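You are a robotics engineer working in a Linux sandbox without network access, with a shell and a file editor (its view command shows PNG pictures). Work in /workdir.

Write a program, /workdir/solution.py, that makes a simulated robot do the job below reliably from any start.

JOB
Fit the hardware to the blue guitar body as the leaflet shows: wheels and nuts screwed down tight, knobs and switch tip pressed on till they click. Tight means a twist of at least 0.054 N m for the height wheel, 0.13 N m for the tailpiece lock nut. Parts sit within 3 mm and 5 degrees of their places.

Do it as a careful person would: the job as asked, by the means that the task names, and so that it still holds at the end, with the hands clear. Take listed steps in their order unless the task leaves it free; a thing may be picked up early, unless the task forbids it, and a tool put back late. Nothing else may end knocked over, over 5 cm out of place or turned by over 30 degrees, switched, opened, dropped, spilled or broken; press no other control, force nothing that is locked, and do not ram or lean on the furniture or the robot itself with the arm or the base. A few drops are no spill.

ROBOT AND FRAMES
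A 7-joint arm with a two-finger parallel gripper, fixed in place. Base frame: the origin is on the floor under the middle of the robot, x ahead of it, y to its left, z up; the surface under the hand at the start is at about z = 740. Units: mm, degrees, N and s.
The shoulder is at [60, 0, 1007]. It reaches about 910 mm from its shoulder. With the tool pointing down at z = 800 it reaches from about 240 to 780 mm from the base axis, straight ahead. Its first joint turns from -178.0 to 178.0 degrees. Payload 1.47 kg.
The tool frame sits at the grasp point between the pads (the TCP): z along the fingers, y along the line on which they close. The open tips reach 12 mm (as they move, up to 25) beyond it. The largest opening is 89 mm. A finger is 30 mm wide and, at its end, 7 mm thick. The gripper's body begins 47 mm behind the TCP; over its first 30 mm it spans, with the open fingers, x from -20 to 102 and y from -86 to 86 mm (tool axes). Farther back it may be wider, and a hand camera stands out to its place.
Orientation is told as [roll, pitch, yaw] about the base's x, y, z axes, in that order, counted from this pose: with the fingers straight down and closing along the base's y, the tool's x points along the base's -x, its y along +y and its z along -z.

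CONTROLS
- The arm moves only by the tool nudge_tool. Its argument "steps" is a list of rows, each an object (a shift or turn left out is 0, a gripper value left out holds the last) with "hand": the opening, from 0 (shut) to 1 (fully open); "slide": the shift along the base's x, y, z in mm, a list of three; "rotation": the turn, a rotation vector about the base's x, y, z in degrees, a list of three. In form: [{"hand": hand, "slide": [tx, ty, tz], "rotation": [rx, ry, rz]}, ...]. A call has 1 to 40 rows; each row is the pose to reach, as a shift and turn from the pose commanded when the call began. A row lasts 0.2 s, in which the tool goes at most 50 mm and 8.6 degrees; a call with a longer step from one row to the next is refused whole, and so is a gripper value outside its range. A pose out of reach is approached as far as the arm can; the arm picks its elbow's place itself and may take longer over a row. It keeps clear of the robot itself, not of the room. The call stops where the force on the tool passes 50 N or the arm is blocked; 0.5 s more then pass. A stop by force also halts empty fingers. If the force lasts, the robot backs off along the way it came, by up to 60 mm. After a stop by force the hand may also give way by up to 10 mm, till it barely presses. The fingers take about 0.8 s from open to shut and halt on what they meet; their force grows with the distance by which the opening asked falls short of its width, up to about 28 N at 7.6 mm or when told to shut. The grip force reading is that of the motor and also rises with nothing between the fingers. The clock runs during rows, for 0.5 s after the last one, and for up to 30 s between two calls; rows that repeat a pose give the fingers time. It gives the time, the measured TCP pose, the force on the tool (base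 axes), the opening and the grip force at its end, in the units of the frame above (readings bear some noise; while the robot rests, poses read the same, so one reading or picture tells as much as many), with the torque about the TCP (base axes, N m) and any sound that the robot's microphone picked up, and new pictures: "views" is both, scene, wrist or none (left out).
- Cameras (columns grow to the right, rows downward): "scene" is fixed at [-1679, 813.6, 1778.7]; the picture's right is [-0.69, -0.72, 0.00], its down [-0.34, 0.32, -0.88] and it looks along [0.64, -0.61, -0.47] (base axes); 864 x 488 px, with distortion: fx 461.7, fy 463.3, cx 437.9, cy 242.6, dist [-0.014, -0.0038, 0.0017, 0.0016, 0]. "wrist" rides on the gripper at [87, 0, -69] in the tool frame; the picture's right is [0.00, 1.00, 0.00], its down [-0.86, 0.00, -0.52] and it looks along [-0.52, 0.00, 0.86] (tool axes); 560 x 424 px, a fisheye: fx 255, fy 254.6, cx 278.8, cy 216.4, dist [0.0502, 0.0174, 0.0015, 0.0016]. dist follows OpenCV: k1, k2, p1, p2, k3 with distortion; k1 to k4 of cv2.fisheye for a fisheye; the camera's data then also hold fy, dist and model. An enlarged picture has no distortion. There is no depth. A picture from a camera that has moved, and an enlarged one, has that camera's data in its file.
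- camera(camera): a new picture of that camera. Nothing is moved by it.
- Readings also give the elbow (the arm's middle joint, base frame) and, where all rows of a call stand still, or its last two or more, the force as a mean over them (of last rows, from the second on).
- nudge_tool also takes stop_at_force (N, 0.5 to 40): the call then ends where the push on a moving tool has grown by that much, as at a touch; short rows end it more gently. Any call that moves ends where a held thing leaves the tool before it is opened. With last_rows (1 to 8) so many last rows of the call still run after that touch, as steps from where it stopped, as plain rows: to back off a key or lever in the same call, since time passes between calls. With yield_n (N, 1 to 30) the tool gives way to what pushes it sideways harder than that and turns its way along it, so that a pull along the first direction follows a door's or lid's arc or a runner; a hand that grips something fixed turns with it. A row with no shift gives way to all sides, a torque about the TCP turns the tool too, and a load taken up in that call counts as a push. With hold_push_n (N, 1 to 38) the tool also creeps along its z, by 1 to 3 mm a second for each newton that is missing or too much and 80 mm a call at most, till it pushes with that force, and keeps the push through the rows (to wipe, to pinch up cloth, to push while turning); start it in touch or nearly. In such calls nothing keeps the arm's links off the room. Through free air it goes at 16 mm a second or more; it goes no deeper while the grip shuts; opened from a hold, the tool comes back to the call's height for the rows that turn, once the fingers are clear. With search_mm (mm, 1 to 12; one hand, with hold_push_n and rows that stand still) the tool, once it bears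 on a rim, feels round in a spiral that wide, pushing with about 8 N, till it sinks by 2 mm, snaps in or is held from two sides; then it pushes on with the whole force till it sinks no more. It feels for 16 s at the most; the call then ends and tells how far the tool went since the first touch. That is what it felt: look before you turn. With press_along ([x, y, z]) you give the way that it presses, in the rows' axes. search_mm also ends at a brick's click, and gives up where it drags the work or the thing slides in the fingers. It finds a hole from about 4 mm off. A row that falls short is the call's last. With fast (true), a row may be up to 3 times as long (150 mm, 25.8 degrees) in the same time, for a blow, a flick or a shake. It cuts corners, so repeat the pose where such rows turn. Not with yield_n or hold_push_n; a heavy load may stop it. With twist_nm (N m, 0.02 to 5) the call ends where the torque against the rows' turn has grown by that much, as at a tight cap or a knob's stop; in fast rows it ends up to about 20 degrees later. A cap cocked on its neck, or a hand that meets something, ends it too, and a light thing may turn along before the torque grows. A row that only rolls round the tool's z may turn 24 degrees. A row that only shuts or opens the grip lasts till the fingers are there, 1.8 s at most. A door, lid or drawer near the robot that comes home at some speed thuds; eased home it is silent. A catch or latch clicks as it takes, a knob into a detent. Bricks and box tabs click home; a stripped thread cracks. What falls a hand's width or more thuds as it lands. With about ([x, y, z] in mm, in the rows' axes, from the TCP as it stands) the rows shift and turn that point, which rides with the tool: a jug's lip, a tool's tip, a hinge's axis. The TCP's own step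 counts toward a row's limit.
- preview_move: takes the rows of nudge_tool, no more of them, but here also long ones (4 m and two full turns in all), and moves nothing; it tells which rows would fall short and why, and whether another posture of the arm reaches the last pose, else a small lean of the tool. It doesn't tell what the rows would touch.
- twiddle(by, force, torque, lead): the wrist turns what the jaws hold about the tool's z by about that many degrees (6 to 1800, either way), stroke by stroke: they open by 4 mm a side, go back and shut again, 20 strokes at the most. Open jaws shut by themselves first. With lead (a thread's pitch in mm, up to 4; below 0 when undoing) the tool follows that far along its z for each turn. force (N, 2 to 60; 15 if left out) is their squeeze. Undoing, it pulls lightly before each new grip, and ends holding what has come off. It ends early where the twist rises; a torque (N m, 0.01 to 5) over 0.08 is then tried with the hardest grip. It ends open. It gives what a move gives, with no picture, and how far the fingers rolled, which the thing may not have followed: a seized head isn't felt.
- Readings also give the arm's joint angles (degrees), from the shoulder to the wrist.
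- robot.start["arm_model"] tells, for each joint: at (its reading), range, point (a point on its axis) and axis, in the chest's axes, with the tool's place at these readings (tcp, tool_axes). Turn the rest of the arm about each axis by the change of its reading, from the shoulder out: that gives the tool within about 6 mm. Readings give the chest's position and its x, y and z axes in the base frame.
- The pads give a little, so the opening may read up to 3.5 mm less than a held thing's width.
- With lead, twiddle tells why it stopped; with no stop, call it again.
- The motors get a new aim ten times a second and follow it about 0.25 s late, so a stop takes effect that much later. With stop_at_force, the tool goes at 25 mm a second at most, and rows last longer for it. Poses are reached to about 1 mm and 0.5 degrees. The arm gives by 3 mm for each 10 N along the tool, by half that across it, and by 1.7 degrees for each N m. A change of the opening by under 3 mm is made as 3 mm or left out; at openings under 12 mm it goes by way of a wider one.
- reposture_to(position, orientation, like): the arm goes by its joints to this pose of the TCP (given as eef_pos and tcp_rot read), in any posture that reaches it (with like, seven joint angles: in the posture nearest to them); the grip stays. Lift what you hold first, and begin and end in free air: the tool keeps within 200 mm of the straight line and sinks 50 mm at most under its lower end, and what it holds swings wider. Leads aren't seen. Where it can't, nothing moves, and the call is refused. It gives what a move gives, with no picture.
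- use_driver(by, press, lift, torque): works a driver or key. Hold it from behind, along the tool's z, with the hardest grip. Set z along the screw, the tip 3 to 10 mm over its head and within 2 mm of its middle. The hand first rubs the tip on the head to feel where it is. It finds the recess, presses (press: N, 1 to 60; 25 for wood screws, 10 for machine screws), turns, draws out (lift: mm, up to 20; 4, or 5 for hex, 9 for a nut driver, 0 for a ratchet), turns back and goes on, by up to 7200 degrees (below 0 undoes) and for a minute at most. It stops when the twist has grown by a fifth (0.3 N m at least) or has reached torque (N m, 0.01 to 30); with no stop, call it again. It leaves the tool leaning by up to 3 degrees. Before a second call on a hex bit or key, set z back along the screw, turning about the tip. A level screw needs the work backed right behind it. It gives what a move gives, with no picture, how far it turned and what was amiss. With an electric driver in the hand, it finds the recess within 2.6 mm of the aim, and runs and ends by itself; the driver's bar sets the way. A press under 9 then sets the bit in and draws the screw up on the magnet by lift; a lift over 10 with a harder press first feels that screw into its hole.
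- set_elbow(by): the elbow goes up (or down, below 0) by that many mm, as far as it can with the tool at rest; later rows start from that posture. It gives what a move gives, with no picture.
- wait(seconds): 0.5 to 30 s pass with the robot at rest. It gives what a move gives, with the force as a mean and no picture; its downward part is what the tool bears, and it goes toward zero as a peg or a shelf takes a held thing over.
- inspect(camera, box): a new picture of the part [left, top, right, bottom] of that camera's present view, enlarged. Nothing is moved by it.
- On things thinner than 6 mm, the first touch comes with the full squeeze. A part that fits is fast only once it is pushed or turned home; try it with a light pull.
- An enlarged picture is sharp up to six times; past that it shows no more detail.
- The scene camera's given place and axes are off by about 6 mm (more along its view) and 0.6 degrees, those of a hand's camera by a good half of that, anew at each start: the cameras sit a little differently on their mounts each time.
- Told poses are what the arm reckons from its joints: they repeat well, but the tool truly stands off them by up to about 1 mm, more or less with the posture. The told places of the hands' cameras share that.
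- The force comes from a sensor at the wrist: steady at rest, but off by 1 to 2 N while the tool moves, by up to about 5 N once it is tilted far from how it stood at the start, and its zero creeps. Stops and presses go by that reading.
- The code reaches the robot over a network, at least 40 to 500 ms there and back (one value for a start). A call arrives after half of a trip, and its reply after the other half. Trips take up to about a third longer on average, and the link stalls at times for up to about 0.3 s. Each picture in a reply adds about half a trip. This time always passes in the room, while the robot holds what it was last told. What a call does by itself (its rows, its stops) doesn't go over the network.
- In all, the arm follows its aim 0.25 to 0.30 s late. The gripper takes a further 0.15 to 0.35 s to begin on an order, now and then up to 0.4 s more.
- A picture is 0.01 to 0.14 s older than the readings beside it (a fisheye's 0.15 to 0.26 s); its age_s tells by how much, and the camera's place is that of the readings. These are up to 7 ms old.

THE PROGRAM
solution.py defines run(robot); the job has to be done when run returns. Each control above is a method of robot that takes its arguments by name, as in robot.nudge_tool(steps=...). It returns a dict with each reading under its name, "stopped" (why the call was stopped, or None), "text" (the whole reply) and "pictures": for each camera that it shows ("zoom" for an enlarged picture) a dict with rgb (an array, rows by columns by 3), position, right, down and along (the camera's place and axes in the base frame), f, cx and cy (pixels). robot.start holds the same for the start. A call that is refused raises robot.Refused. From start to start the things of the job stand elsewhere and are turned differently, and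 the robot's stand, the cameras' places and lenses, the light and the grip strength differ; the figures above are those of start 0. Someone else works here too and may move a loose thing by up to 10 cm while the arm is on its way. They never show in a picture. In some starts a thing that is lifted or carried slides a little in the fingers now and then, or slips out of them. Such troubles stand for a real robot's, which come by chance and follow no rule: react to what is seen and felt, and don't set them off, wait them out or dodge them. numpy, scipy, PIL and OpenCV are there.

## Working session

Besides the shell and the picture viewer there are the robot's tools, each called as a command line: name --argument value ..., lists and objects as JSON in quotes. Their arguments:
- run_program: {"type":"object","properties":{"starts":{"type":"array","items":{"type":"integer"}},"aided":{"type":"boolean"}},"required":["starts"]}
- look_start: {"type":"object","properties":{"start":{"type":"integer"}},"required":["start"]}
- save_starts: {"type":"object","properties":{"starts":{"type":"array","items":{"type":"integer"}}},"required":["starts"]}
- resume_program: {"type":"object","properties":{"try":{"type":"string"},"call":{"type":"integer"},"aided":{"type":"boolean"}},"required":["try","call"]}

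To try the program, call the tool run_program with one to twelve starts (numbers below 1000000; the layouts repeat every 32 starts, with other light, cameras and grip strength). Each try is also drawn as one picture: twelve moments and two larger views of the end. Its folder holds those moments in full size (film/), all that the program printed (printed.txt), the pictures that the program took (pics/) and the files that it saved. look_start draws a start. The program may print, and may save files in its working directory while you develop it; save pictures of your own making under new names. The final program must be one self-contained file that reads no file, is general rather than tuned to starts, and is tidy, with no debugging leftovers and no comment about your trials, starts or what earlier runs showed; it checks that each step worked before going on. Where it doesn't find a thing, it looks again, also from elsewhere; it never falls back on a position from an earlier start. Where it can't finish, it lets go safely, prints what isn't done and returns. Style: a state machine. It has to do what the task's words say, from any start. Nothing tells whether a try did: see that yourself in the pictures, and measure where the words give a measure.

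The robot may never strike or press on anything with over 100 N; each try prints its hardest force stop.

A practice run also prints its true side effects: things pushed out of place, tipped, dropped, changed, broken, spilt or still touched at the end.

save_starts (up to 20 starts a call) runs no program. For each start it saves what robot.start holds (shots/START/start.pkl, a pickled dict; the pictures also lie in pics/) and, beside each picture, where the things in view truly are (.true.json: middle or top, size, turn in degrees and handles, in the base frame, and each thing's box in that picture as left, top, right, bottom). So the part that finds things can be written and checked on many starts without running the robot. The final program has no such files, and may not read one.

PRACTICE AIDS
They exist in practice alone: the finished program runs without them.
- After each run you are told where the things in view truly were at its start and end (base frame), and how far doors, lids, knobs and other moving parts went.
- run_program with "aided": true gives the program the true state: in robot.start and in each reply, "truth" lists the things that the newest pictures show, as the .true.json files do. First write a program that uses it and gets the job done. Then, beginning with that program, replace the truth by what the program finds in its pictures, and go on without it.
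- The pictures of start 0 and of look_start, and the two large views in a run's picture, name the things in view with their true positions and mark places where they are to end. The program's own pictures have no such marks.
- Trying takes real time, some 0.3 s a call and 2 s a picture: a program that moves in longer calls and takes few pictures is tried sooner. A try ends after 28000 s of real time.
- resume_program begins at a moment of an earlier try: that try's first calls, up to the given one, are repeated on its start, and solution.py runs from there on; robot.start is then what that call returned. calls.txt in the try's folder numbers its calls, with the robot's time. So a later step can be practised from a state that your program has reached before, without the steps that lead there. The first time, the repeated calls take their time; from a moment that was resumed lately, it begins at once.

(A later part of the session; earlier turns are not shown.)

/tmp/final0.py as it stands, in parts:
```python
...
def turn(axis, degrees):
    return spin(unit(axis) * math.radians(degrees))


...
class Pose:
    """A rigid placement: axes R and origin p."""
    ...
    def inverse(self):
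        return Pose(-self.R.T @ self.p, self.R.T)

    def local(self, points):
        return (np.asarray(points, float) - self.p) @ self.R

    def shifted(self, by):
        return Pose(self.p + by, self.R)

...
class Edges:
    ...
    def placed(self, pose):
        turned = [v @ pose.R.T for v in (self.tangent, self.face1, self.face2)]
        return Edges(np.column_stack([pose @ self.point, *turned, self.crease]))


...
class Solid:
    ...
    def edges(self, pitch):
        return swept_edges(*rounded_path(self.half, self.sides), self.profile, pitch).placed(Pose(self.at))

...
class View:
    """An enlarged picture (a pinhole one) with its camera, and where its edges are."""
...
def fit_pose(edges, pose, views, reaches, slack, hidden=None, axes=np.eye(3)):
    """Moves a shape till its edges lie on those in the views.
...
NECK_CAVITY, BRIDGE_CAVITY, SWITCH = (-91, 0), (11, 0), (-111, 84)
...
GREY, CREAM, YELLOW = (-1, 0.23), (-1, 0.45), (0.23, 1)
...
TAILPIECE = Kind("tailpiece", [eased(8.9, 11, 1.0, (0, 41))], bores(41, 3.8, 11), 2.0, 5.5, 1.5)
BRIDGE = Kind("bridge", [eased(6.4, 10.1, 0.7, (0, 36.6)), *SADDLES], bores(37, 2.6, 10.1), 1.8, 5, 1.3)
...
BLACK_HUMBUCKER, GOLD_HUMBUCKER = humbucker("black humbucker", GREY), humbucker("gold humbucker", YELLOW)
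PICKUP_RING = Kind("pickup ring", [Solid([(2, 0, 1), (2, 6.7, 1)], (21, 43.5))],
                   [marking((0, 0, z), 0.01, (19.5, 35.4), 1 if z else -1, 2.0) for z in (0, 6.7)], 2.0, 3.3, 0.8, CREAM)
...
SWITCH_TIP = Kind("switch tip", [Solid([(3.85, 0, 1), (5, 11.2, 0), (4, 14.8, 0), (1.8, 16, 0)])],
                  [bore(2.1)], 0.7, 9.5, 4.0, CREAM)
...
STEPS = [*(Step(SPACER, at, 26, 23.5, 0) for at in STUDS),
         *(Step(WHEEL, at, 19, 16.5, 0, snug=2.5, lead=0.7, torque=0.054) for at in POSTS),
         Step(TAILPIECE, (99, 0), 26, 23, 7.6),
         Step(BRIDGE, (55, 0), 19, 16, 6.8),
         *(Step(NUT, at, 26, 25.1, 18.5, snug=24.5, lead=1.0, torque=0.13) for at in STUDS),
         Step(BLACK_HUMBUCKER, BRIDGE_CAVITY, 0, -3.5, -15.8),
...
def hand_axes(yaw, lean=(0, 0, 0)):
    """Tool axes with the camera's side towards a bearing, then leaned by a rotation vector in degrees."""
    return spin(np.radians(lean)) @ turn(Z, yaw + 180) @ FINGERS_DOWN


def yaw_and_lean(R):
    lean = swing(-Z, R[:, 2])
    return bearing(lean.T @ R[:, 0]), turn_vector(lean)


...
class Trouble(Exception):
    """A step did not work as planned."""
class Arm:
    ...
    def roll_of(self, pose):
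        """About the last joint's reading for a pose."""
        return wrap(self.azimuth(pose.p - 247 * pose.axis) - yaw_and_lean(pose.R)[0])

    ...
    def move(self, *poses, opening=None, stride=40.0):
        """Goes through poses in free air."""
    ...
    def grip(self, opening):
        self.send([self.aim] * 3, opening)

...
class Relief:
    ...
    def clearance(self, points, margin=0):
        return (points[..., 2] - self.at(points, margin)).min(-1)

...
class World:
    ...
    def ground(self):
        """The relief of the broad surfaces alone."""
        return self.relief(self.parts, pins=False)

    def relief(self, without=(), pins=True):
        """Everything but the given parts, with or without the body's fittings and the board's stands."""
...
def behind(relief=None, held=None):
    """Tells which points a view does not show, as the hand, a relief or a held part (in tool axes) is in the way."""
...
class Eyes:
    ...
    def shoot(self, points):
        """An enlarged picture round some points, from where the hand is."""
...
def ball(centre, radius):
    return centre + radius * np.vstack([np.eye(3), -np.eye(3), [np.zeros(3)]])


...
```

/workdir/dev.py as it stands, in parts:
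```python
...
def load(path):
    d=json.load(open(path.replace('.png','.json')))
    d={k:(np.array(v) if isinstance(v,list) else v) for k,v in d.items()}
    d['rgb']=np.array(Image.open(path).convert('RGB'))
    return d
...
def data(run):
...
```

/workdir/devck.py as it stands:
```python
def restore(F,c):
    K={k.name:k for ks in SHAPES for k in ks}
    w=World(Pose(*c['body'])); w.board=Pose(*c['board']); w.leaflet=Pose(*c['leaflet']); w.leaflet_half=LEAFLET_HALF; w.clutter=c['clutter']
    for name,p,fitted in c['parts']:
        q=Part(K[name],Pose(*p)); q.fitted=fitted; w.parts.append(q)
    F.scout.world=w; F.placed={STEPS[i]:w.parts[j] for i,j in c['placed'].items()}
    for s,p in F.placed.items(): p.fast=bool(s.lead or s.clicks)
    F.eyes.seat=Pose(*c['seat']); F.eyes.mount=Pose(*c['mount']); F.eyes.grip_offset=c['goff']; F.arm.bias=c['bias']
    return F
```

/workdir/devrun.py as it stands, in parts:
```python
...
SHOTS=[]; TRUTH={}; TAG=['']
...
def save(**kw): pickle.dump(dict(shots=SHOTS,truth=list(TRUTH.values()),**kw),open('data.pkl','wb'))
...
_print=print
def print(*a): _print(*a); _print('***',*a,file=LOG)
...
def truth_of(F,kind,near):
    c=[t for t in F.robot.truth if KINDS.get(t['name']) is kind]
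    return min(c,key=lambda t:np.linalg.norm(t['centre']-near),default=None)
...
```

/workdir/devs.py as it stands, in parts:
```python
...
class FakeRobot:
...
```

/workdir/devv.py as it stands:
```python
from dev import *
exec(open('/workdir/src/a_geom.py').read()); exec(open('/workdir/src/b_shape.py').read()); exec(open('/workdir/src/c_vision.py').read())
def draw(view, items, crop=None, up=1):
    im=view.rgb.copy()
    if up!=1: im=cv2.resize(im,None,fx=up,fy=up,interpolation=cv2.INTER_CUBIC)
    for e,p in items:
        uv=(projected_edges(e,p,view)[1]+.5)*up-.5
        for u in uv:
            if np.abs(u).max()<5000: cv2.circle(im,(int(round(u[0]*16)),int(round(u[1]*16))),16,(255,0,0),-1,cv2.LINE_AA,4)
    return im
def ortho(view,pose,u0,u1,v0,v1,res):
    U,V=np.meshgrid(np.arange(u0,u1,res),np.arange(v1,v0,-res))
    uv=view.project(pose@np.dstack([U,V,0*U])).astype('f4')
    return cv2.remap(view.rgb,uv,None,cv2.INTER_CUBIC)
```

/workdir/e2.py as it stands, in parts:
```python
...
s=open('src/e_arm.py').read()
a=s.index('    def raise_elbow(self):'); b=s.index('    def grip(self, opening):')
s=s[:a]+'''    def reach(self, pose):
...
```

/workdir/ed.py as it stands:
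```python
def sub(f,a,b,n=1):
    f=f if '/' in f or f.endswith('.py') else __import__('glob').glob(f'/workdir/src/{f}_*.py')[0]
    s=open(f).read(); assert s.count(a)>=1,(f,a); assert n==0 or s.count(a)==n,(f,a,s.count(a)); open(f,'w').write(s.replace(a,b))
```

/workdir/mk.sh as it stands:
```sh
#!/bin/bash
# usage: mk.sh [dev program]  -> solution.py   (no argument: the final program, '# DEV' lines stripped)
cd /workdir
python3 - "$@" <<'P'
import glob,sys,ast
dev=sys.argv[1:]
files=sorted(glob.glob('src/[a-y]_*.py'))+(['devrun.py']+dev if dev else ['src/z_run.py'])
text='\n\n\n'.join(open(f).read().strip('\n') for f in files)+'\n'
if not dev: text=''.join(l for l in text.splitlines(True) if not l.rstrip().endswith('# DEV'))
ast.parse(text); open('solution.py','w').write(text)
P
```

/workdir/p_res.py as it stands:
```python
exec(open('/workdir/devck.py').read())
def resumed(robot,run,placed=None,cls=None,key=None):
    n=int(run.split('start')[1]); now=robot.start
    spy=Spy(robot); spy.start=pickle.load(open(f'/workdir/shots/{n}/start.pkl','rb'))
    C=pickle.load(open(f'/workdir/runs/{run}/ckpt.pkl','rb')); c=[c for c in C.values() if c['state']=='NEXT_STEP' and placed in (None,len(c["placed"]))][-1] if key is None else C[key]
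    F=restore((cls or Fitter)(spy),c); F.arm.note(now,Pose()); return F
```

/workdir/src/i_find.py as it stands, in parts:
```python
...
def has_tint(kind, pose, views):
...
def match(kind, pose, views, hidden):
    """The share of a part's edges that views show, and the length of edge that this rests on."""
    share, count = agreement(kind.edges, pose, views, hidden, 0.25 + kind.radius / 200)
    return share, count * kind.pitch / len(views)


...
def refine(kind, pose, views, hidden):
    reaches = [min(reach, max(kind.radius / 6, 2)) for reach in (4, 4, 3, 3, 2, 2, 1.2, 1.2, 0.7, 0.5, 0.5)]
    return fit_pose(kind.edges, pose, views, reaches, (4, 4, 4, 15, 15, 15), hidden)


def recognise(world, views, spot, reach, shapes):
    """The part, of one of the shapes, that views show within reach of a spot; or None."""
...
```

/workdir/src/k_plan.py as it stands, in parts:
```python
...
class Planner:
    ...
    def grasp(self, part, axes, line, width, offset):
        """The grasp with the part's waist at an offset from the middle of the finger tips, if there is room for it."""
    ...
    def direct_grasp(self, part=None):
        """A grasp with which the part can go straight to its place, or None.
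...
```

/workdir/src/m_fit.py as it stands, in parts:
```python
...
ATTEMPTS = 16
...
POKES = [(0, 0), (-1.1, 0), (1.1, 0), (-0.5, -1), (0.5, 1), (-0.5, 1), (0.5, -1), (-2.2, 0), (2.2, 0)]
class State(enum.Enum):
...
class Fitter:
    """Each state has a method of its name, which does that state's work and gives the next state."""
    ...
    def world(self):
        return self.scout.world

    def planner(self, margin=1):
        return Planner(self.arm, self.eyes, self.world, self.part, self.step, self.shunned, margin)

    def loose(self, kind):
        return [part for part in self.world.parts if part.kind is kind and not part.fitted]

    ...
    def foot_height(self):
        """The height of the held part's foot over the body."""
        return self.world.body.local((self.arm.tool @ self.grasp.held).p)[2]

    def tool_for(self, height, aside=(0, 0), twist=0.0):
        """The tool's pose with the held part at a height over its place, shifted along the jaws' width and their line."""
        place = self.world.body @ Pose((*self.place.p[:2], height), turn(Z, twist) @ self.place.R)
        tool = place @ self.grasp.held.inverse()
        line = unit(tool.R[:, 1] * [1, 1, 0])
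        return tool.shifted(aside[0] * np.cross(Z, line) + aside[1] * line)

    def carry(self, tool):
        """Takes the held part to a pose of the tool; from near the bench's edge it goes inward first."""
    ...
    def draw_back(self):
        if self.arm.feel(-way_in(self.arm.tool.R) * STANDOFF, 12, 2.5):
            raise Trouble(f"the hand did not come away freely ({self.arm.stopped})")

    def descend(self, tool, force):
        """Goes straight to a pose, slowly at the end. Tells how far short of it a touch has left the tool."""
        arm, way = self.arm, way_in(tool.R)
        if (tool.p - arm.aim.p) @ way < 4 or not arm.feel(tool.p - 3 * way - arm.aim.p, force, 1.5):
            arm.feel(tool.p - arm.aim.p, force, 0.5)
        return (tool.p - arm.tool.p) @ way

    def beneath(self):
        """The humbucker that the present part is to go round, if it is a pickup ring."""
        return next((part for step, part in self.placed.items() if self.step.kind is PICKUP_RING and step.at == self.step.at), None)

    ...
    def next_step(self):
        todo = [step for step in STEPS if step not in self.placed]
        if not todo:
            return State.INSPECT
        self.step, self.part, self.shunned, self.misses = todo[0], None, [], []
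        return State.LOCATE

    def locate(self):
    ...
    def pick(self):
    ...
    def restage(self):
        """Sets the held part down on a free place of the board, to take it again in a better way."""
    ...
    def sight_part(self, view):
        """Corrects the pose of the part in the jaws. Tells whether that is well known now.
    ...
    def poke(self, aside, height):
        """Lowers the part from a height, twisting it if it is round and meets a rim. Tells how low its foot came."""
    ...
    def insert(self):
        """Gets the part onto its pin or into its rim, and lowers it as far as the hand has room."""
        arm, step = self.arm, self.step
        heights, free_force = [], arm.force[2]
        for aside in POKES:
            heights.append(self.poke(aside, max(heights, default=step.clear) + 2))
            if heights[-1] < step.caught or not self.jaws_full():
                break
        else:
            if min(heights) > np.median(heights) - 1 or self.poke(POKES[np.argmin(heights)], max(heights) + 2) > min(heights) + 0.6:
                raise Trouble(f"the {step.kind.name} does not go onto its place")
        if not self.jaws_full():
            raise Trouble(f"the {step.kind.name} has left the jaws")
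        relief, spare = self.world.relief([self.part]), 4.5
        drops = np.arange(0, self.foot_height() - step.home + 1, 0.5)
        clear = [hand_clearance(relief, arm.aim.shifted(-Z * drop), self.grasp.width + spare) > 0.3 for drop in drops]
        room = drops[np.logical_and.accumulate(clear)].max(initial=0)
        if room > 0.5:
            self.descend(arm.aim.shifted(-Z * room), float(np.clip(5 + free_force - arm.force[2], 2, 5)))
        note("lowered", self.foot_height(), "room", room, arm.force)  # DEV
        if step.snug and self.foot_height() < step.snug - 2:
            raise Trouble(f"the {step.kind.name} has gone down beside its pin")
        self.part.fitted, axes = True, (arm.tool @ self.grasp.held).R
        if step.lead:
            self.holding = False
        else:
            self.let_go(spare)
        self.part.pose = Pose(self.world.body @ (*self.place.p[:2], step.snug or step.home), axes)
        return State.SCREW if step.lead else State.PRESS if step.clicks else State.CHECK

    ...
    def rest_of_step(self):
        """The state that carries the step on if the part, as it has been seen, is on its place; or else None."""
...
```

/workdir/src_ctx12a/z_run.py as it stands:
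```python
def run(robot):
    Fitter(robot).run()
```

```bash
cd /workdir && cat > x_tip.py <<'E'
def run(robot):
    F=resumed(robot,'045_start266',17); arm,w=F.arm,F.world
    state=State.NEXT_STEP
    while state is not State.INSERT: state=getattr(F,state.name.lower())()
    def true():
        F.robot.camera(camera='wrist'); c=arm.tool@F.grasp.held@SWITCH_TIP.middle; t=truth_of(F,SWITCH_TIP,c)
        return t and ((hand_axes(yaw_and_lean(arm.tool.R)[0]).T@(t['centre']-c)).round(1).tolist(),t['tilt'])
    _print('start',true())
    for aside in ((0,0),(-1.1,0),(1.1,0),(0,1.1),(0,-1.1),(-2,0),(2,0),(0,0)):
        h=F.poke(aside,24.5); _print(aside,round(h,1),true(),arm.opening)
        F.eyes.shoot(ball(arm.tool@F.grasp.held@SWITCH_TIP.middle,20))
    save()
E
./mk.sh p_res.py x_tip.py
```

```text
(no output)
```

resume_program --try "045_start266" --call 803 --aided true

```text
start 266: the program ran to its end; ended at 2476 s after 92 calls; force stops 0; side effects: body switch tip is still touched; picture: runs/049_start266/film.png
truly, at the start (base frame, mm): gold humbucker middle [585.0, 503.0, 762.0], turned 63.0 degrees; pickup ring middle [486.0, 440.0, 764.0], turned -90.0 degrees; black humbucker middle [601.0, 360.0, 766.0], turned -90.0 degrees; pickup ring middle [486.0, 360.0, 764.0], turned -90.0 degrees; saddle bridge middle [315.0, 493.0, 757.0], turned 61.0 degrees; tailpiece middle [345.0, 389.0, 758.0], turned 136.0 degrees; tailpiece spacer middle [418.0, -240.0, 765.0], turned -90.0 degrees; tailpiece spacer middle [418.0, -295.0, 765.0], turned -90.0 degrees; switch ring middle [386.0, -365.0, 762.0], turned -90.0 degrees; height wheel middle [361.0, -240.0, 764.0], turned -90.0 degrees; tailpiece lock nut middle [485.0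, -285.0, 758.0], turned 44.0 degrees; height wheel middle [361.0, -295.0, 764.0], turned -90.0 degrees; tailpiece lock nut middle [326.0, -283.0, 758.0], turned -49.0 degrees; amber speed knob middle [300.0, -170.0, 753.0], turned 140.0 degrees; amber speed knob middle [657.0, -263.0, 760.0], turned 136.0 degrees; black speed knob middle [597.0, -294.0, 760.0], turned 113.0 degrees
truly, at the end (base frame, mm): gold humbucker middle [486.0, 127.0, 794.0], turned 90.0 degrees; pickup ring middle [486.0, 128.0, 800.0], turned -90.0 degrees; black humbucker middle [486.0, 25.0, 794.0], turned -90.0 degrees; pickup ring middle [486.0, 25.0, 800.0], turned -90.0 degrees; saddle bridge middle [485.0, -19.0, 811.0], turned -90.0 degrees; tailpiece middle [485.0, -62.0, 810.0], turned 90.0 degrees; tailpiece spacer middle [526.0, -63.0, 801.0], turned -100.0 degrees; switch ring middle [570.0, 146.0, 798.0], turned -54.0 degrees; height wheel middle [522.0, -19.0, 801.0], turned -71.0 degrees; tailpiece lock nut middle [526.0, -63.0, 821.0], turned 6.0 degrees; height wheel middle [448.0, -19.0, 801.0], turned -82.0 degrees; tailpiece lock nut middle [444.0, -63.0, 821.0], turned -64.0 degrees; amber speed knob middle [409.0, -87.0, 806.0], turned -175.0 degrees; amber speed knob middle [397.0, -35.0, 806.0], turned -170.0 degrees; black speed knob middle [357.0, -65.0, 806.0], turned 154.0 degrees; black speed knob middle [373.0, -117.0, 806.0], turned 74.0 degrees
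start ([-1.7, -0.7, -0.0], 1)
(0, 0) 17.8 None 9.3
(-1.1, 0) 18.4 None 9.3
(1.1, 0) 22.2 ([-0.9, -0.3, 0.4], 0) 9.3
(0, 1.1) 17.8 None 9.3
(0, -1.1) 22.2 ([-1.2, -1.4, 0.4], 1) 9.3
(-2, 0) 17.9 None 9.3
(2, 0) 22.2 ([-0.4, -0.5, 0.5], 1) 9.3
(0, 0) 17.5 None 9.3
```

```bash
cd /workdir && cat > x_tip.py <<'E'
def run(robot):
    F=resumed(robot,'045_start266',17); arm,w=F.arm,F.world
    state=State.NEXT_STEP
    while state is not State.INSERT: state=getattr(F,state.name.lower())()
    spot=w.body@(*SWITCH,25)
    def true():
        F.eyes.shoot(ball(spot,20)); t=truth_of(F,SWITCH_TIP,spot)
        return len(SHOTS),t and ((t['centre']-spot).round(1).tolist(),t['tilt'])
    for aside in ((-2,0),(-1.5,0),(-1,1),(-1,-0.6)):
        h=F.poke(aside,24.5); 
        if h>19.5: _print(aside,h); continue
        F.descend(arm.aim.shifted(-Z*8),2); h=F.foot_height(); a=true(); at=arm.tool
        arm.grip(14.5); b=true()
        F.draw_back(); c=true()
        _print(aside,round(h,1),a,b,c)
        if c[1] and abs(c[1][0][0])+abs(c[1][0][1])>6: break
        F.descend(F.tool_for(17,(-1,0)),3); arm.grip(0); _print(arm.opening)
        if arm.opening<8: break
    save()
E
./mk.sh p_res.py x_tip.py
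```

```text
(no output)
```

resume_program --try "045_start266" --call 803 --aided true

```text
start 266: the program ran to its end; ended at 2399 s after 30 calls; force stops 0; side effects: body switch tip is still touched; picture: runs/050_start266/film.png
truly, at the start (base frame, mm): gold humbucker middle [585.0, 503.0, 762.0], turned 63.0 degrees; pickup ring middle [486.0, 440.0, 764.0], turned -90.0 degrees; black humbucker middle [601.0, 360.0, 766.0], turned -90.0 degrees; pickup ring middle [486.0, 360.0, 764.0], turned -90.0 degrees; saddle bridge middle [315.0, 493.0, 757.0], turned 61.0 degrees; tailpiece middle [345.0, 389.0, 758.0], turned 136.0 degrees; tailpiece spacer middle [418.0, -240.0, 765.0], turned -90.0 degrees; tailpiece spacer middle [418.0, -295.0, 765.0], turned -90.0 degrees; switch ring middle [386.0, -365.0, 762.0], turned -90.0 degrees; height wheel middle [361.0, -240.0, 764.0], turned -90.0 degrees; tailpiece lock nut middle [485.0, -285.0, 758.0], turned 44.0 degrees; height wheel middle [361.0, -295.0, 764.0], turned -90.0 degrees; tailpiece lock nut middle [326.0, -283.0, 758.0], turned -49.0 degrees; amber speed knob middle [300.0, -170.0, 753.0], turned 140.0 degrees; amber speed knob middle [657.0, -263.0, 760.0], turned 136.0 degrees; black speed knob middle [597.0, -294.0, 760.0], turned 113.0 degrees
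truly, at the end (base frame, mm): gold humbucker middle [486.0, 127.0, 794.0], turned 90.0 degrees; pickup ring middle [486.0, 128.0, 800.0], turned -90.0 degrees; black humbucker middle [486.0, 25.0, 794.0], turned -90.0 degrees; pickup ring middle [486.0, 25.0, 800.0], turned -90.0 degrees; saddle bridge middle [485.0, -19.0, 811.0], turned -90.0 degrees; tailpiece middle [485.0, -62.0, 810.0], turned 90.0 degrees; tailpiece spacer middle [526.0, -63.0, 801.0], turned -100.0 degrees; switch ring middle [570.0, 146.0, 798.0], turned -54.0 degrees; height wheel middle [522.0, -19.0, 801.0], turned -71.0 degrees; tailpiece lock nut middle [526.0, -63.0, 821.0], turned 6.0 degrees; height wheel middle [448.0, -19.0, 801.0], turned -82.0 degrees; tailpiece lock nut middle [444.0, -63.0, 821.0], turned -64.0 degrees; amber speed knob middle [409.0, -87.0, 806.0], turned -175.0 degrees; amber speed knob middle [397.0, -35.0, 806.0], turned -170.0 degrees; black speed knob middle [357.0, -65.0, 806.0], turned 154.0 degrees; black speed knob middle [373.0, -117.0, 806.0], turned 74.0 degrees
(-2, 0) 17.6 (8, None) (9, None) (10, None)
0.0
```

```bash
cd /workdir; d=$(ls -d runs/*_start266 | tail -1); cat $d/log.txt | cut -c1-200 | tail -12; ls $d/pics | tail -30 | grep png | tr '\n' ' '
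```

```text
  way 0
  before grasp [-0.6  -0.78  0.  ] 0.90 49.00
  short 1.59 -0.91  ground -0.90 True
  gripped 9.60 of 10.00 F [-0.5 -1.9 -1.6] lean 55.00 moved [0.  0.1 0. ]
  in hand [-0.   -0.07  0.09] 0.68 free [-0.77 -0.11  0.21] -0.23
  place [ 0.58  0.36 -0.53] 0.64 301.00
  poke (-2, 0) off [-1.69  0.14]  touch 22.43 [-1.2  0.6  1.7]  push 21.91 [ 0.4 -0.4  6.3]  push 17.97 [ 1.5 -1.1  4.4]  
865_zoom.png 867_zoom.png 869_zoom.png 871_zoom.png 874_zoom.png 880_zoom.png 882_zoom.png 889_zoom.png 891_zoom.png 893_zoom.png 
```

```bash
cd /workdir; d=runs/050_start266; python3 -c "
import cv2,numpy as np,glob
fs=sorted(glob.glob('$d/pics/*_zoom.png'))[-4:]
print(fs)
cv2.imwrite('/tmp/o.png',np.hstack([cv2.resize(cv2.imread(f),(380,380)) for f in fs]))"; tail -12 $d/trace.txt | cut -c1-200
```

```text
['runs/050_start266/pics/882_zoom.png', 'runs/050_start266/pics/889_zoom.png', 'runs/050_start266/pics/891_zoom.png', 'runs/050_start266/pics/893_zoom.png']
14 2372.2  nudge_tool (38, None, [73.4, 573.9, 114.7], [-54.6, 70.7, -21.7]) -> [588.9, 156.1, 926.3] [0.1, -33.5, -155.8] F [-1.2, 0.5, 1.0] w 9.6 j [20, 58, -5, 35, 0, 120, -8] 
16 2374.8  nudge_tool (7, None, [0.0, -0.1, -74.9], [0.0, 0.0, -0.0]) -> [589.0, 155.4, 851.5] [0.0, -33.5, -155.8] F [-1.2, 1.0, 0.9] w 9.6 j [20, 56, -5, 51, 0, 106, -8] 
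18 2377.1  nudge_tool (5, None, [0.7, -9.1, -0.1], [0.0, -0.0, -25.0]) -> [590.1, 146.2, 851.2] [-0.3, -33.4, 179.0] F [-1.5, 0.5, 0.9] w 9.6 j [15, 54, -6, 55, 11, 104, 11] 
19 2379.6  nudge_tool (9, None, [-0.1, 0.0, -13.2], [0.0, 0.0, 0.0]) 3 -> [589.6, 146.3, 838.9] [-0.3, -33.4, 179.1] F [-0.7, 0.6, 2.5] w 9.6 j [16, 55, -7, 56, 12, 102, 10] 
20 2381.2  nudge_tool (7, None, [0.0, 0.0, -3.1], [0.0, 0.0, 0.0]) 3 -> [589.4, 146.3, 838.9] [-0.3, -33.5, 179.1] F [-1.2, 0.6, 1.7] w 9.6 j [16, 55, -7, 56, 12, 102, 10] stopped in row 4: the force 
21 2383.6  nudge_tool (8, None, [-7.4, 16.9, -3.0], [0.0, 0.0, 50.0]) 8 -> [583.1, 163.6, 838.3] [0.3, -33.7, -130.7] F [0.4, -0.4, 6.3] w 9.6 j [26, 50, -4, 64, -12, 96, -25] 
22 2386.1  nudge_tool (8, None, [7.6, -16.1, -3.0], [-0.0, -0.0, -50.0]) 8 -> [591.5, 146.4, 834.4] [0.1, -33.6, 178.9] F [1.5, -1.1, 4.4] w 9.6 j [15, 56, -6, 55, 12, 103, 10] 
23 2387.4  nudge_tool (4, None, [-0.0, -0.0, -5.0], [0.0, 0.0, 0.0]) 2 -> [591.4, 146.4, 834.1] [0.1, -33.4, 179.1] F [1.7, 0.4, 1.8] w 9.6 j [15, 56, -6, 55, 11, 102, 10] stopped in row 3: the force 
25 2389.6  nudge_tool (3, 0.16310461192350956, [0.0, 0.0, 0.0], [0.0, 0.0, 0.0]) -> [589.8, 147.4, 834.2] [0.1, -33.4, 179.1] F [-1.1, 0.4, 0.8] w 14.3 j [15, 55, -6, 56, 11, 102, 10] 
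27 2393.3  nudge_tool (13, None, [0.0, 0.0, 32.0], [0.0, 0.0, 0.0]) 12 -> [589.8, 147.6, 866.7] [0.1, -33.4, 179.1] F [-1.0, 0.6, 0.7] w 14.3 j [15, 54, -6, 53, 11, 106, 11] 
29 2397.4  nudge_tool (21, None, [-0.7, 8.0, -29.7], [0.0, 0.0, 0.0]) 3 -> [589.8, 152.2, 848.8] [0.1, -33.4, 179.1] F [-1.2, 0.2, 1.0] w 14.3 j [15, 55, -6, 54, 11, 104, 11] stopped in row 15: the fo
30 2399.2  nudge_tool (3, 0.0, [0.0, 0.0, 0.0], [0.0, 0.0, 0.0]) -> [589.2, 152.1, 849.9] [0.1, -33.4, 179.1] F [-0.5, 0.3, 2.7] w 0.0 j [16, 55, -6, 54, 11, 104, 11] 
```

View /tmp/o.png

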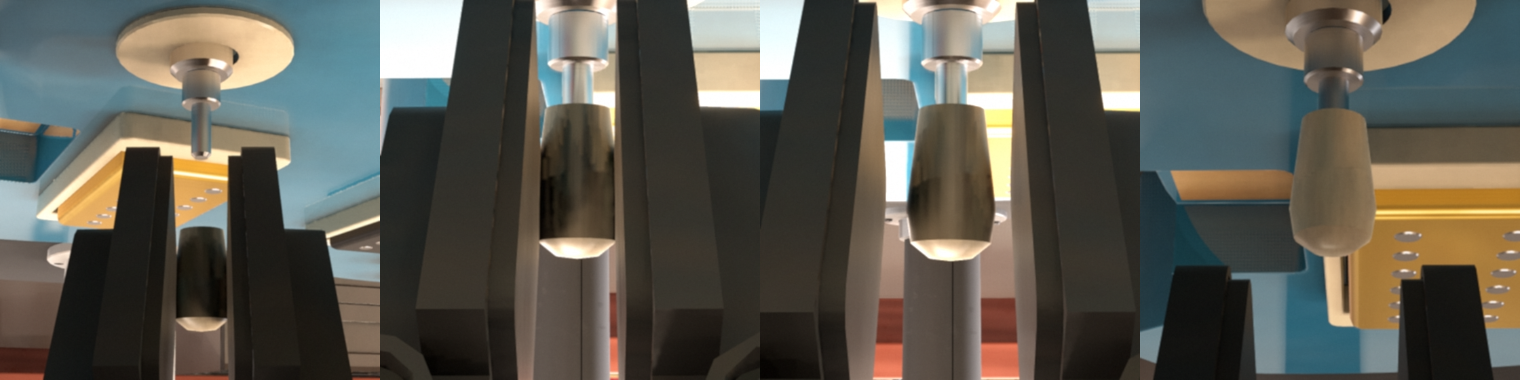

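```bash
cd /workdir && cat > e10.py <<'E'
from ed import sub
sub('m','''        relief, spare = self.world.relief([self.part]), 4.5
''','''        relief, spare = self.world.relief([self.part]), 9 if step.kind is SWITCH_TIP else 4.5
''')
sub('m','''        self.part.fitted, axes = True, (arm.tool @ self.grasp.held).R
''','''        if step.kind is SWITCH_TIP and len(heights) > 1 and self.attempts[step] < ATTEMPTS / 2:
            view = self.eyes.shoot(ball(arm.tool @ self.grasp.held @ step.kind.middle, 20))
            if not self.sight_part(view) or self.foot_height() > step.caught + 0.7:
                raise Trouble("the switch tip has given way in the jaws")
        self.part.fitted, axes = True, (arm.tool @ self.grasp.held).R
''')
E
./py e10.py && cat > x_drop.py <<'E'
def until(F,state,stop):
    class Stop(Exception): pass
    old=F.next_step
    F.next_step=lambda: State.DONE
    keep=list(STEPS); n=len(F.placed)
    import builtins
    global print
    p0=print
    print=lambda *a: None if str(a[0]).startswith('Not done') else p0(*a)
    F.run(state); F.next_step=old; print=p0
    _print('  =>',F.step.kind.name,F.step in F.placed,'attempts',F.attempts[F.step],'t',F.robot.last['time'])
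def drop(F,step,part,at,yaw,lift=14):
    """take the part, let it fall at a place of the body's frame, and let the machine recover"""
    w,arm=F.world,F.arm; F.placed.pop(step,None); F.attempts[step]=0
    part.fitted=False; F.step,F.shunned,F.misses=step,[],[]
    F.part=part if part.fresh else F.scout.locate(part); part=F.part; F.doubted=part.centre
    F.grasp=F.planner().direct_grasp() or F.planner(0).direct_grasp(); F.pick()
    pose=w.body@Pose((*at,0),turn(Z,yaw)); rel=w.relief([part])
    pose=pose.shifted(Z*(max(lift-rel.clearance(pose@part.kind.hull,2),lift-rel.clearance(pose@part.kind.edges.point,2))))
    tool=min((pose@Pose(R=turn(Z,a))@F.grasp.held.inverse() for a in (0,180)),key=lambda t:abs(arm.roll_of(t)))
    F.carry(tool); arm.grip(min(F.grasp.width+14,88.9)); arm.move(arm.aim.shifted(Z*40)); F.robot.camera(camera='wrist'); t=truth_of(F,part.kind,pose.p)
    _print('dropped',part.kind.name,at,yaw,t and (w.body.local(t['centre']).round().tolist(),t['tilt']))
    F.part.pose=pose.shifted(Z*(w.ground().at(pose.p)-pose.p[2])); F.holding=False; F.part.fresh=False; F.failed=State.HOVER
    until(F,State.RECOVER,None)
E
cat > x_t1.py <<'E'
def run(robot):
    F=resumed(robot,'045_start266',17)
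    POKES.insert(0,(2,0))
    F.next_step(); until(F,State.LOCATE,None); POKES.pop(0)
    st=[s for s in STEPS if s.kind is PICKUP_RING]
    for at,yaw in (((-82,3),5),((-181,-21),18),((-40,0),0)):
        drop(F,st[1],F.placed[st[1]],at,yaw)
    save()
E
./mk.sh p_res.py x_drop.py x_t1.py
```

```text
(no output)
```

resume_program --try "045_start266" --call 803 --aided true

```text
start 266: the program crashed; ended at 2761 s after 195 calls; force stops 0; side effects: none; picture: runs/051_start266/film.png
truly, at the start (base frame, mm): gold humbucker middle [585.0, 503.0, 762.0], turned 63.0 degrees; pickup ring middle [486.0, 440.0, 764.0], turned -90.0 degrees; black humbucker middle [601.0, 360.0, 766.0], turned -90.0 degrees; pickup ring middle [486.0, 360.0, 764.0], turned -90.0 degrees; saddle bridge middle [315.0, 493.0, 757.0], turned 61.0 degrees; tailpiece middle [345.0, 389.0, 758.0], turned 136.0 degrees; tailpiece spacer middle [418.0, -240.0, 765.0], turned -90.0 degrees; tailpiece spacer middle [418.0, -295.0, 765.0], turned -90.0 degrees; switch ring middle [386.0, -365.0, 762.0], turned -90.0 degrees; height wheel middle [361.0, -240.0, 764.0], turned -90.0 degrees; tailpiece lock nut middle [485.0, -285.0, 758.0], turned 44.0 degrees; height wheel middle [361.0, -295.0, 764.0], turned -90.0 degrees; tailpiece lock nut middle [326.0, -283.0, 758.0], turned -49.0 degrees; amber speed knob middle [300.0, -170.0, 753.0], turned 140.0 degrees; amber speed knob middle [657.0, -263.0, 760.0], turned 136.0 degrees; black speed knob middle [597.0, -294.0, 760.0], turned 113.0 degrees
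truly, at the end (base frame, mm): gold humbucker middle [486.0, 127.0, 794.0], turned 90.0 degrees; pickup ring middle [486.0, 126.0, 800.0], turned -90.0 degrees; black humbucker middle [486.0, 25.0, 794.0], turned -90.0 degrees; pickup ring middle [486.0, 25.0, 800.0], turned -90.0 degrees; saddle bridge middle [485.0, -19.0, 811.0], turned -90.0 degrees; tailpiece middle [485.0, -62.0, 810.0], turned 90.0 degrees; switch ring middle [570.0, 146.0, 798.0], turned -54.0 degrees; height wheel middle [522.0, -19.0, 801.0], turned -71.0 degrees; height wheel middle [448.0, -19.0, 801.0], turned -82.0 degrees; amber speed knob middle [409.0, -87.0, 806.0], turned -175.0 degrees; amber speed knob middle [397.0, -35.0, 806.0], turned -170.0 degrees; black speed knob middle [357.0, -65.0, 806.0], turned 154.0 degrees; black speed knob middle [373.0, -117.0, 806.0], turned 74.0 degrees; switch tip middle [570.0, 147.0, 817.0], turned -51.0 degrees; body work board middle [486.0, 35.0, 752.0], turned -90.0 degrees; guitar body middle [485.0, 34.0, 788.0], turned -90.0 degrees
  => switch tip True attempts 2 t 2432.2
dropped pickup ring (-82, 3) 5 ([-74.0, 4.0, 11.0], 15)
  => pickup ring True attempts 3 t 2583.6
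dropped pickup ring (-181, -21) 18 ([-180.0, -22.0, -41.0], 0)
  => pickup ring True attempts 3 t 2746.2
Traceback (most recent call last):
  File "solution.py", line 2435, in run
    drop(F,st[1],F.placed[st[1]],at,yaw)
    ~~~~^^^^^^^^^^^^^^^^^^^^^^^^^^^^^^^^
  File "solution.py", line 2418, in drop
    F.part=part if part.fresh else F.scout.locate(part); part=F.part; F.doubted=part.centre
                                                                                ^^^^^^^^^^^
AttributeError: 'NoneType' object has no attribute 'centre'
```

```bash
cd /workdir; d=$(ls -d runs/*_start266 | tail -1); ./lg2 ${d#runs/} 420 | sed 's/free \[[^]]*\] [-0-9.]*//'
```

```text
 plan [444.5 37.5 4.5] T89 | way 0 |
[6 2341s] PICK switch tip | bg [-0.68 -0.87 0. ] 0.89 47.60 | short 1.49 -1.01 ground -1.05 True | gripped 9.60 of 10.00 F [-0.5 -1.5 -1.5] lean 55.00 moved [0. 0. 0.] |
[13 2364s] HOVER switch tip | in hand [-0. -0.09 0.09] 0.65  | place [ 0.52 0.06 -0.29] 0.65 304.00 | poke (2, 0) off [ 2.38 -0.05] touch 22.07 [-1.4 0.5 1.6] push 21.75 [-1. 0.7 0.9] | poke (0, 0) off [-0.54 -0.39] touch 19.54 [-1. 0.1 1.8] push 18.97 [-1.6 0.9 3.5] | lowered 17.90 room 7.50 [-0.5 0.8 -0.3] | in hand [-0. -0.01 0.4 ] 0.71 free [-0.62 0.01 0.56] -0.70 |
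[32 2402s] PRESS switch tip | press touch 18.20 | !! 36 heard: snap | press 20 11.30 [-4.7 -1.7 13.2] 1 |
[38 2422s] CHECK switch tip | check 0.63 3 seat [ 0.29 -0.39 0.51] 0.41 0 | bg [-0.34 0.14 0. ] 0.73 478.00 | short -0.23 -0.23 gripped 45.60 of 46.00 F [ 0.1 -0.1 0. ] lean 0.00 moved [-0.1 -0.1 0.4] |
[64 2468s] RECOVER pickup ring | plan [-75.4 6.1 54.7] T14 true [-0.8 -0.1 0.1] 15 | seat [15.97 4.84 7.41] 14.20 11.04 | way 2 |
[73 2483s] PICK pickup ring | bg [ 0.4 -0.15 0. ] 0.50 546.00 | short -0.16 -0.16 gripped 45.60 of 46.00 F [-0.9 0.3 0.6] lean 24.28 moved [-0.1 0. 0.1] |
[79 2502s] RESTAGE pickup ring | set down short -0.25 lean 12.00 T 5.91 [302.31 47.3 31.95] | plan [306. 56. 3.2] T0 true [-0.7 0.4 -0.7] 0 | way 0 |
[90 2531s] PICK pickup ring | bg [-0.27 0.06 0.01] 0.77 546.00 | short -0.30 -0.30 gripped 45.60 of 46.00 F [ 0.1 -0.1 0.1] lean 0.00 moved [0.1 0. 0.1] |
[96 2547s] HOVER pickup ring | in hand [0.16 0.19 0.01] 0.74  true [ 0.5 -0. -0. ] 0 | place [-0.14 0. 0. ] 0.55 278.60 | poke (0, 0) off [ 0.5 -0.14] touch 6.34 [ 0.1 -0.1 -0.1] | lowered 0.34 room 6.50 [0.5 0. 2. ] |
[105 2570s] CHECK pickup ring | check 0.90 3 seat [-0.21 0.75 0.26] 0.08 0.22 | bg [-0.17 -0.15 -0.01] 0.71 510.00 | short -0.12 -0.12 gripped 45.60 of 46.00 F [ 0.1 -0.1 0.1] lean 0.00 moved [-0.1 0.1 0.1] |
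[134 2625s] RECOVER pickup ring | plan [-181.2 -20. 3.5] T0 true [-0.7 0.2 -0.7] 0 | way 3 |
[144 2640s] PICK pickup ring | bg [-0.31 0.2 0.01] 0.83 494.00 | short -0.33 -0.33 gripped 3.10 of 3.50 F [0.4 0. 0. ] lean 0.00 moved [0.5 0.2 0.1] |
[151 2659s] RESTAGE pickup ring | set down short 0.77 lean 0.00 T 0.10 [285.14 62.24 26.64] | plan [305.1 55.8 3.2] T0 true [-0.5 0.5 -0.7] 0 | way 0 |
[162 2689s] PICK pickup ring | bg [-0.33 -0.13 0.01] 0.77 544.00 | short 0.10 0.10 gripped 45.60 of 46.00 F [ 0. -0.2 0.1] lean 0.00 moved [0. 0. 0.1] |
[168 2707s] HOVER pickup ring | in hand [0.2 0.11 0.01] 0.62  true [ 0.7 -0.1 0.6] 0 | place [ 0.08 -0. -0. ] 0.52 278.60 | poke (0, 0) off [-0.36 -0.15] touch 5.86 [ 0.1 -0.2 0. ] | lowered 0.26 room 6.50 [0.2 0.2 1.4] |
[178 2731s] CHECK pickup ring | check 0.81 3 seat [ 0.56 0.37 -0.06] 0.73 0.12 |
```

```bash
cd /workdir && cat > t_ring.py <<'E'
from devs import *
from multiprocessing import Pool
import sys
def one(run):
    cv2.setNumThreads(1); out=[]
    C=pickle.load(open(f'/workdir/runs/{run}/ckpt.pkl','rb')); keys=list(C); d=data(run)
    for n in (9,10,11,12):
        key=[k for k in keys if C[k]['state']=='NEXT_STEP' and len(C[k]['placed'])==n][0]
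        F=restore(Fitter(FakeRobot(int(run.split('start')[1])%32)),C[key]); w=F.world; st=STEPS[n-1]
        vs=[View(s,F.eyes.seat,F.eyes.mount,s['width']) for s in d['shots'] if s['call']<=key and s['cam']=='zoom'][-3:]
        if n>10: w.parts.remove(F.placed[st])
        pose=w.body@Pose((*st.at,0)); hidden=behind(w.relief(pins=False))
        sh=[match(PICKUP_RING,fit_pose(PICKUP_RING.edges,pose.shifted(Z*up),vs,(2,2,1.2,1.2,.7,.5,.5),(2,2,2,3,3,3),hidden),vs,hidden)[0] for up in (0,3,6)]
        p=recognise(w,vs,pose.p,20,[[PICKUP_RING]]); r=refine(PICKUP_RING,pose,vs,hidden)
        out.append(f'{run} {st.kind.name} {np.round(sh,2)} {match(PICKUP_RING,r,vs,hidden)[0]:.2f} {has_tint(PICKUP_RING,pose,vs)} {p and (w.body.local(p.centre).round(1),round(match(PICKUP_RING,p.pose,vs,hidden)[0],2))}')
    return '\n'.join(out)
with Pool(2) as Q: print('\n'.join(Q.map(one,['045_start48','045_start50','045_start52','045_start266'])))
E
export OMP_NUM_THREADS=1 OPENBLAS_NUM_THREADS=1; time ./py t_ring.py
```

```text
045_start48 black humbucker [0.31 0.31 0.25] 0.35 True None
045_start48 gold humbucker [0.19 0.3  0.3 ] 0.33 False None
045_start48 pickup ring [0.83 0.8  0.42] 0.84 True (array([11. ,  0.1,  3.5]), np.float64(0.83))
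045_start48 pickup ring [0.78 0.74 0.43] 0.85 True (array([-90.7,   0.7,   3.9]), np.float64(0.86))
045_start50 black humbucker [0.39 0.37 0.24] 0.35 True None
045_start50 gold humbucker [0.26 0.28 0.31] 0.33 True None
045_start50 pickup ring [0.82 0.72 0.41] 0.81 True (array([10.5,  0.3,  3.4]), np.float64(0.8))
045_start50 pickup ring [0.87 0.8  0.46] 0.88 True (array([-91.6,   0.2,   3.5]), np.float64(0.87))
045_start52 black humbucker [0.33 0.32 0.28] 0.32 True None
045_start52 gold humbucker [0.18 0.3  0.24] 0.30 True None
045_start52 pickup ring [0.86 0.5  0.48] 0.87 True (array([10.1,  0.2,  3.8]), np.float64(0.88))
045_start52 pickup ring [0.82 0.75 0.46] 0.83 True (array([-90.6,   0.2,   3.9]), np.float64(0.83))
045_start266 black humbucker [0.03 0.04 0.04] 0.04 True None
045_start266 gold humbucker [0.03 0.04 0.04] 0.04 True None
045_start266 pickup ring [0.03 0.04 0.04] 0.04 True None
045_start266 pickup ring [0.04 0.04 0.03] 0.04 True None
real	0m23.416s
user	0m44.699s
sys	0m0.404s
```

```bash
cd /workdir && cat > e11.py <<'E'
from ed import sub
sub('i','''            others = [part for part in world.parts if kind is not PICKUP_RING or part.kind is kind]
''','''            others = [part for part in world.parts if kind is not PICKUP_RING or part.kind is kind or share < RING_SHARE]
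''')
sub('i','''SMALL = 20.0
''','''SMALL = 20.0

# A humbucker's edges alone make up some of those of a pickup ring round it; the ring has to show a greater share.
RING_SHARE = 0.53
''')
sub('m','''            rest = share > 0.42 and self.rest_of_step()''','''            rest = share > (RING_SHARE if self.beneath() else 0.42) and self.rest_of_step()''')
sub('d','''GREY, CREAM, YELLOW = (-1, 0.23), (-1, 0.45), (0.23, 1)''','''GREY, CREAM, YELLOW, ANY_TINT = (-1, 0.23), (-1, 0.45), (0.23, 1), (-1, 1)''')
sub('d','''for z in (0, 6.7)], 2.0, 3.3, 0.8, CREAM)''','''for z in (0, 6.7)], 2.0, 3.3, 0.8, ANY_TINT)''')
E
./py e11.py && grep -h "pickup ring | check" <(for r in runs/045_* runs/038_*; do ./lg2 ${r#runs/}; done) | sed 's/.*| check \([0-9.]*\) .*/\1/' | sort -n | head -8 | tr '\n' ' '; cat > x_t2.py <<'E'
def run(robot):
    F=resumed(robot,'045_start51',0); w=F.world
    S=lambda k:[s for s in STEPS if s.kind is k][0]
    def again(F): pass
    old=F.hover
    def hover():
        _print('  picked up again'); F.part.fitted=False; F.grasp=F.grasp._replace(direct=True); F.restage(); F.placed[F.step]=F.part; return State.DONE
    F.hover=hover
    for kind,at,yaw in ((TAILPIECE,(-150,-10),90),(BRIDGE,(-60,-108),10),(GOLD_HUMBUCKER,(-148,5),80),(TAILPIECE,(-91,20),60),(BRIDGE,(-325,41),20)):
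        try: drop(F,S(kind),F.loose(kind)[0],at,yaw)
        except Exception as e: _print('harness',repr(e))
    save()
E
./mk.sh p_res.py x_drop.py x_t2.py
```

```text
0.60 0.63 0.66 0.72 0.73 0.74 0.75 0.76 
```

resume_program --try "045_start51" --call 151 --aided true

```text
start 51: the program ran to its end; ended at 1506 s after 343 calls; force stops 0; side effects: none; picture: runs/052_start51/film.png
truly, at the start (base frame, mm): gold humbucker middle [611.0, 429.0, 766.0], turned -154.0 degrees; pickup ring middle [486.0, 390.0, 764.0], turned -90.0 degrees; black humbucker middle [492.0, 236.0, 766.0], turned 113.0 degrees; pickup ring middle [486.0, 310.0, 764.0], turned -90.0 degrees; saddle bridge middle [386.0, 421.0, 760.0], turned -153.0 degrees; tailpiece middle [325.0, 324.0, 758.0], turned -17.0 degrees; tailpiece spacer middle [418.0, -290.0, 765.0], turned -90.0 degrees; tailpiece spacer middle [418.0, -345.0, 765.0], turned -90.0 degrees; switch ring middle [386.0, -415.0, 762.0], turned -90.0 degrees; height wheel middle [361.0, -290.0, 764.0], turned -90.0 degrees; height wheel middle [361.0, -345.0, 764.0], turned -90.0 degrees; amber speed knob middle [526.0, -325.0, 760.0], turned 43.0 degrees; amber speed knob middle [672.0, -203.0, 753.0], turned 106.0 degrees; black speed knob middle [593.0, -309.0, 760.0], turned -36.0 degrees; black speed knob middle [638.0, -345.0, 760.0], turned -97.0 degrees; switch tip middle [508.0, -402.0, 758.0], turned 129.0 degrees
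truly, at the end (base frame, mm): gold humbucker middle [367.0, 368.0, 766.0], turned 150.0 degrees; pickup ring middle [486.0, 390.0, 764.0], turned -90.0 degrees; black humbucker middle [492.0, 237.0, 766.0], turned 112.0 degrees; pickup ring middle [486.0, 310.0, 764.0], turned -90.0 degrees; saddle bridge middle [599.0, 321.0, 760.0], turned 130.0 degrees; tailpiece middle [383.0, 226.0, 758.0], turned -50.0 degrees; switch ring middle [386.0, -415.0, 762.0], turned -90.0 degrees; amber speed knob middle [526.0, -325.0, 760.0], turned 43.0 degrees; amber speed knob middle [672.0, -203.0, 753.0], turned 106.0 degrees; black speed knob middle [593.0, -309.0, 760.0], turned -36.0 degrees; black speed knob middle [638.0, -345.0, 760.0], turned -97.0 degrees; flannel middle [765.0, 284.0, 760.0], its own corners [[760.0, 386.0, 741.0], [699.0, 276.0, 742.0], [770.0, 160.0, 754.0], [835.0, 380.0, 741.0]], 30% lying open; body work board middle [486.0, -15.0, 752.0], turned -90.0 degrees; guitar body middle [485.0, -16.0, 788.0], turned -90.0 degrees; vibrato handle middle [393.0, 183.0, 446.0], turned -90.0 degrees
dropped tailpiece (-150, -10) 90 ([-156.0, -9.0, -15.0], 30)
  picked up again
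  => tailpiece True attempts 2 t 582.6
dropped bridge (-60, -108) 10 ([-60.0, -108.0, 6.0], 0)
  picked up again
  => bridge True attempts 1 t 674.9
dropped gold humbucker (-148, 5) 80 ([-211.0, 11.0, -15.0], 144)
  picked up again
  => gold humbucker True attempts 3 t 1099.8
dropped tailpiece (-91, 20) 60 ([-90.0, 20.0, 4.0], 0)
  picked up again
  => tailpiece True attempts 3 t 1411.4
dropped bridge (-325, 41) 20 ([-324.0, 42.0, -23.0], 0)
  picked up again
  => bridge True attempts 1 t 1506.2
```

```bash
cd /workdir; d=$(ls -d runs/*_start51 | tail -1); ./lg2 ${d#runs/} 300 | sed 's/free \[[^]]*\] [-0-9.]*//; s/bg \[[^]]*\]//'
```

```text
  0.60 386.00 | short -0.51 -0.51 gripped 17.90 of 17.80 F [0.5 0.2 0.3] lean 0.00 moved [0.1 0.1 0.2] |
[19 482s] RECOVER tailpiece | plan [-156.6 -8.6 29.6] T30 true [-0.4 -0.2 -0.4] 30 | way 2 |
[25 494s] PICK tailpiece |  0.69 326.40 | short -0.36 -0.36 gripped 17.90 of 17.80 F [0.5 0.4 0.7] lean 0.24 moved [0.1 0.1 0.2] |
[31 516s] RESTAGE tailpiece | set down short 0.25 lean 18.00 T 12.45 [-235.17 -110.74 29.89] | plan [-240.5 -104.2 5.4] T0 true [ 0.1 -1.1 -1.2] 0 | way 0 |
[43 550s] PICK tailpiece |  0.81 365.60 | short -0.31 -0.31 gripped 17.90 of 17.80 F [1. 0.3 0.4] lean 0.00 moved [0.1 0. 0.1] |
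[49 568s] HOVER tailpiece | set down short 0.87 lean 0.00 T 0.20 [-305.14 -109.82 26.34] |  0.65 496.80 | short 0.65 -0.45 gripped 13.30 of 12.80 F [1. 0.3 0.1] lean 0.00 moved [0.1 0. 0. ] |
[73 626s] RECOVER bridge | plan [ -61.4 -108.6 50.6] T0 true [ 0.5 -1. -0.4] 0 | way 0 |
[79 638s] PICK bridge |  0.70 497.52 | short -0.05 -0.05 gripped 12.90 of 12.80 F [0.7 0.4 0.1] lean 0.00 moved [0.1 0. 0.1] |
[85 657s] HOVER bridge | set down short 1.35 lean 0.00 T 0.20 [-275.05 105.16 26.43] |  0.74 576.00 | short -0.30 -0.30 gripped 69.90 of 69.90 F [ 0.2 0.4 -0.1] lean 0.00 moved [ 0.2 -0.1 0.4] |
[107 716s] RECOVER gold humbucker |
[113 726s] SEARCH gold humbucker | plan [-213.7 10.1 25.9] T155 true [ 0.3 -2.3 3.4] 144 | way 2 |
[121 749s] PICK gold humbucker |  0.19 157.20 |
[129 788s] SEARCH gold humbucker | plan [-213.3 9.7 26.4] T153 true [ 0.8 -2.1 2.8] 144 | way 2 |
[191 991s] PICK gold humbucker |  0.18 160.00 | short 0.24 0.24 gripped 38.00 of 37.90 F [0.9 0.7 0.8] lean 40.01 moved [0.1 0. 0.2] |
[197 1028s] RESTAGE gold humbucker | set down short 1.44 lean 60.00 T 53.32 [-243.13 -112.28 38.09] | plan [-237.8 -103. 13. ] T0 true [-9.4 2.5 -0.8] 0 | way 0 |
[208 1064s] PICK gold humbucker |  0.58 611.20 | short 0.60 0.60 gripped 38.00 of 37.90 F [ 0.5 1.1 -0.1] lean 0.00 moved [-0.2 -0.1 -1.2] |
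[214 1082s] HOVER gold humbucker | set down short 0.94 lean 0.00 T 0.20 [-390.07 -114.94 38.54] |  0.80 365.60 | short 0.19 0.19 gripped 17.90 of 17.80 F [1. 1.1 0. ] lean 0.00 moved [0. 0.1 0.2] |
[235 1139s] RECOVER tailpiece |
[241 1151s] SEARCH tailpiece | plan [-86.6 15.3 49.8] T0 true [ 3.1 3.6 -1.5] 0 | way 0 |
[261 1252s] PICK tailpiece |  0.85 384.00 |
[270 1296s] SEARCH tailpiece | plan [-98.5 21.9 49. ] T0 true [-3.8 -8.3 -0.7] 0 | way 0 |
[281 1319s] PICK tailpiece |  0.72 384.00 | plan [-91.2 17.7 49.3] T0 true [ 0.4 -1. -1. ] 0 | way 0 |
[291 1366s] PICK tailpiece |  0.85 384.00 | short -0.61 -0.61 gripped 17.90 of 17.80 F [1.1 0.9 0.4] lean 0.00 moved [0. 0. 0.2] |
[298 1391s] HOVER tailpiece | set down short 0.29 lean 0.00 T 0.32 [-240.31 -104.61 26.24] |  0.70 497.52 | short 0.35 0.35 gripped 13.30 of 12.80 F [ 0.9 0.9 -0.6] lean 0.00 moved [ 0.1 -0.2 0. ] |
[322 1450s] RECOVER bridge | plan [-325.4 39.5 21.2] T0 true [ 0.6 -1.2 -0.1] 0 | way 0 |
[331 1466s] PICK bridge |  0.66 495.00 | short 0.05 0.05 gripped 12.90 of 12.80 F [0.9 1. 0.1] lean 0.00 moved [0.1 0. 0.2] |
[338 1491s] HOVER bridge | set down short 0.62 lean 0.00 T 0.14 [-334.81 109.79 26.54] |
```

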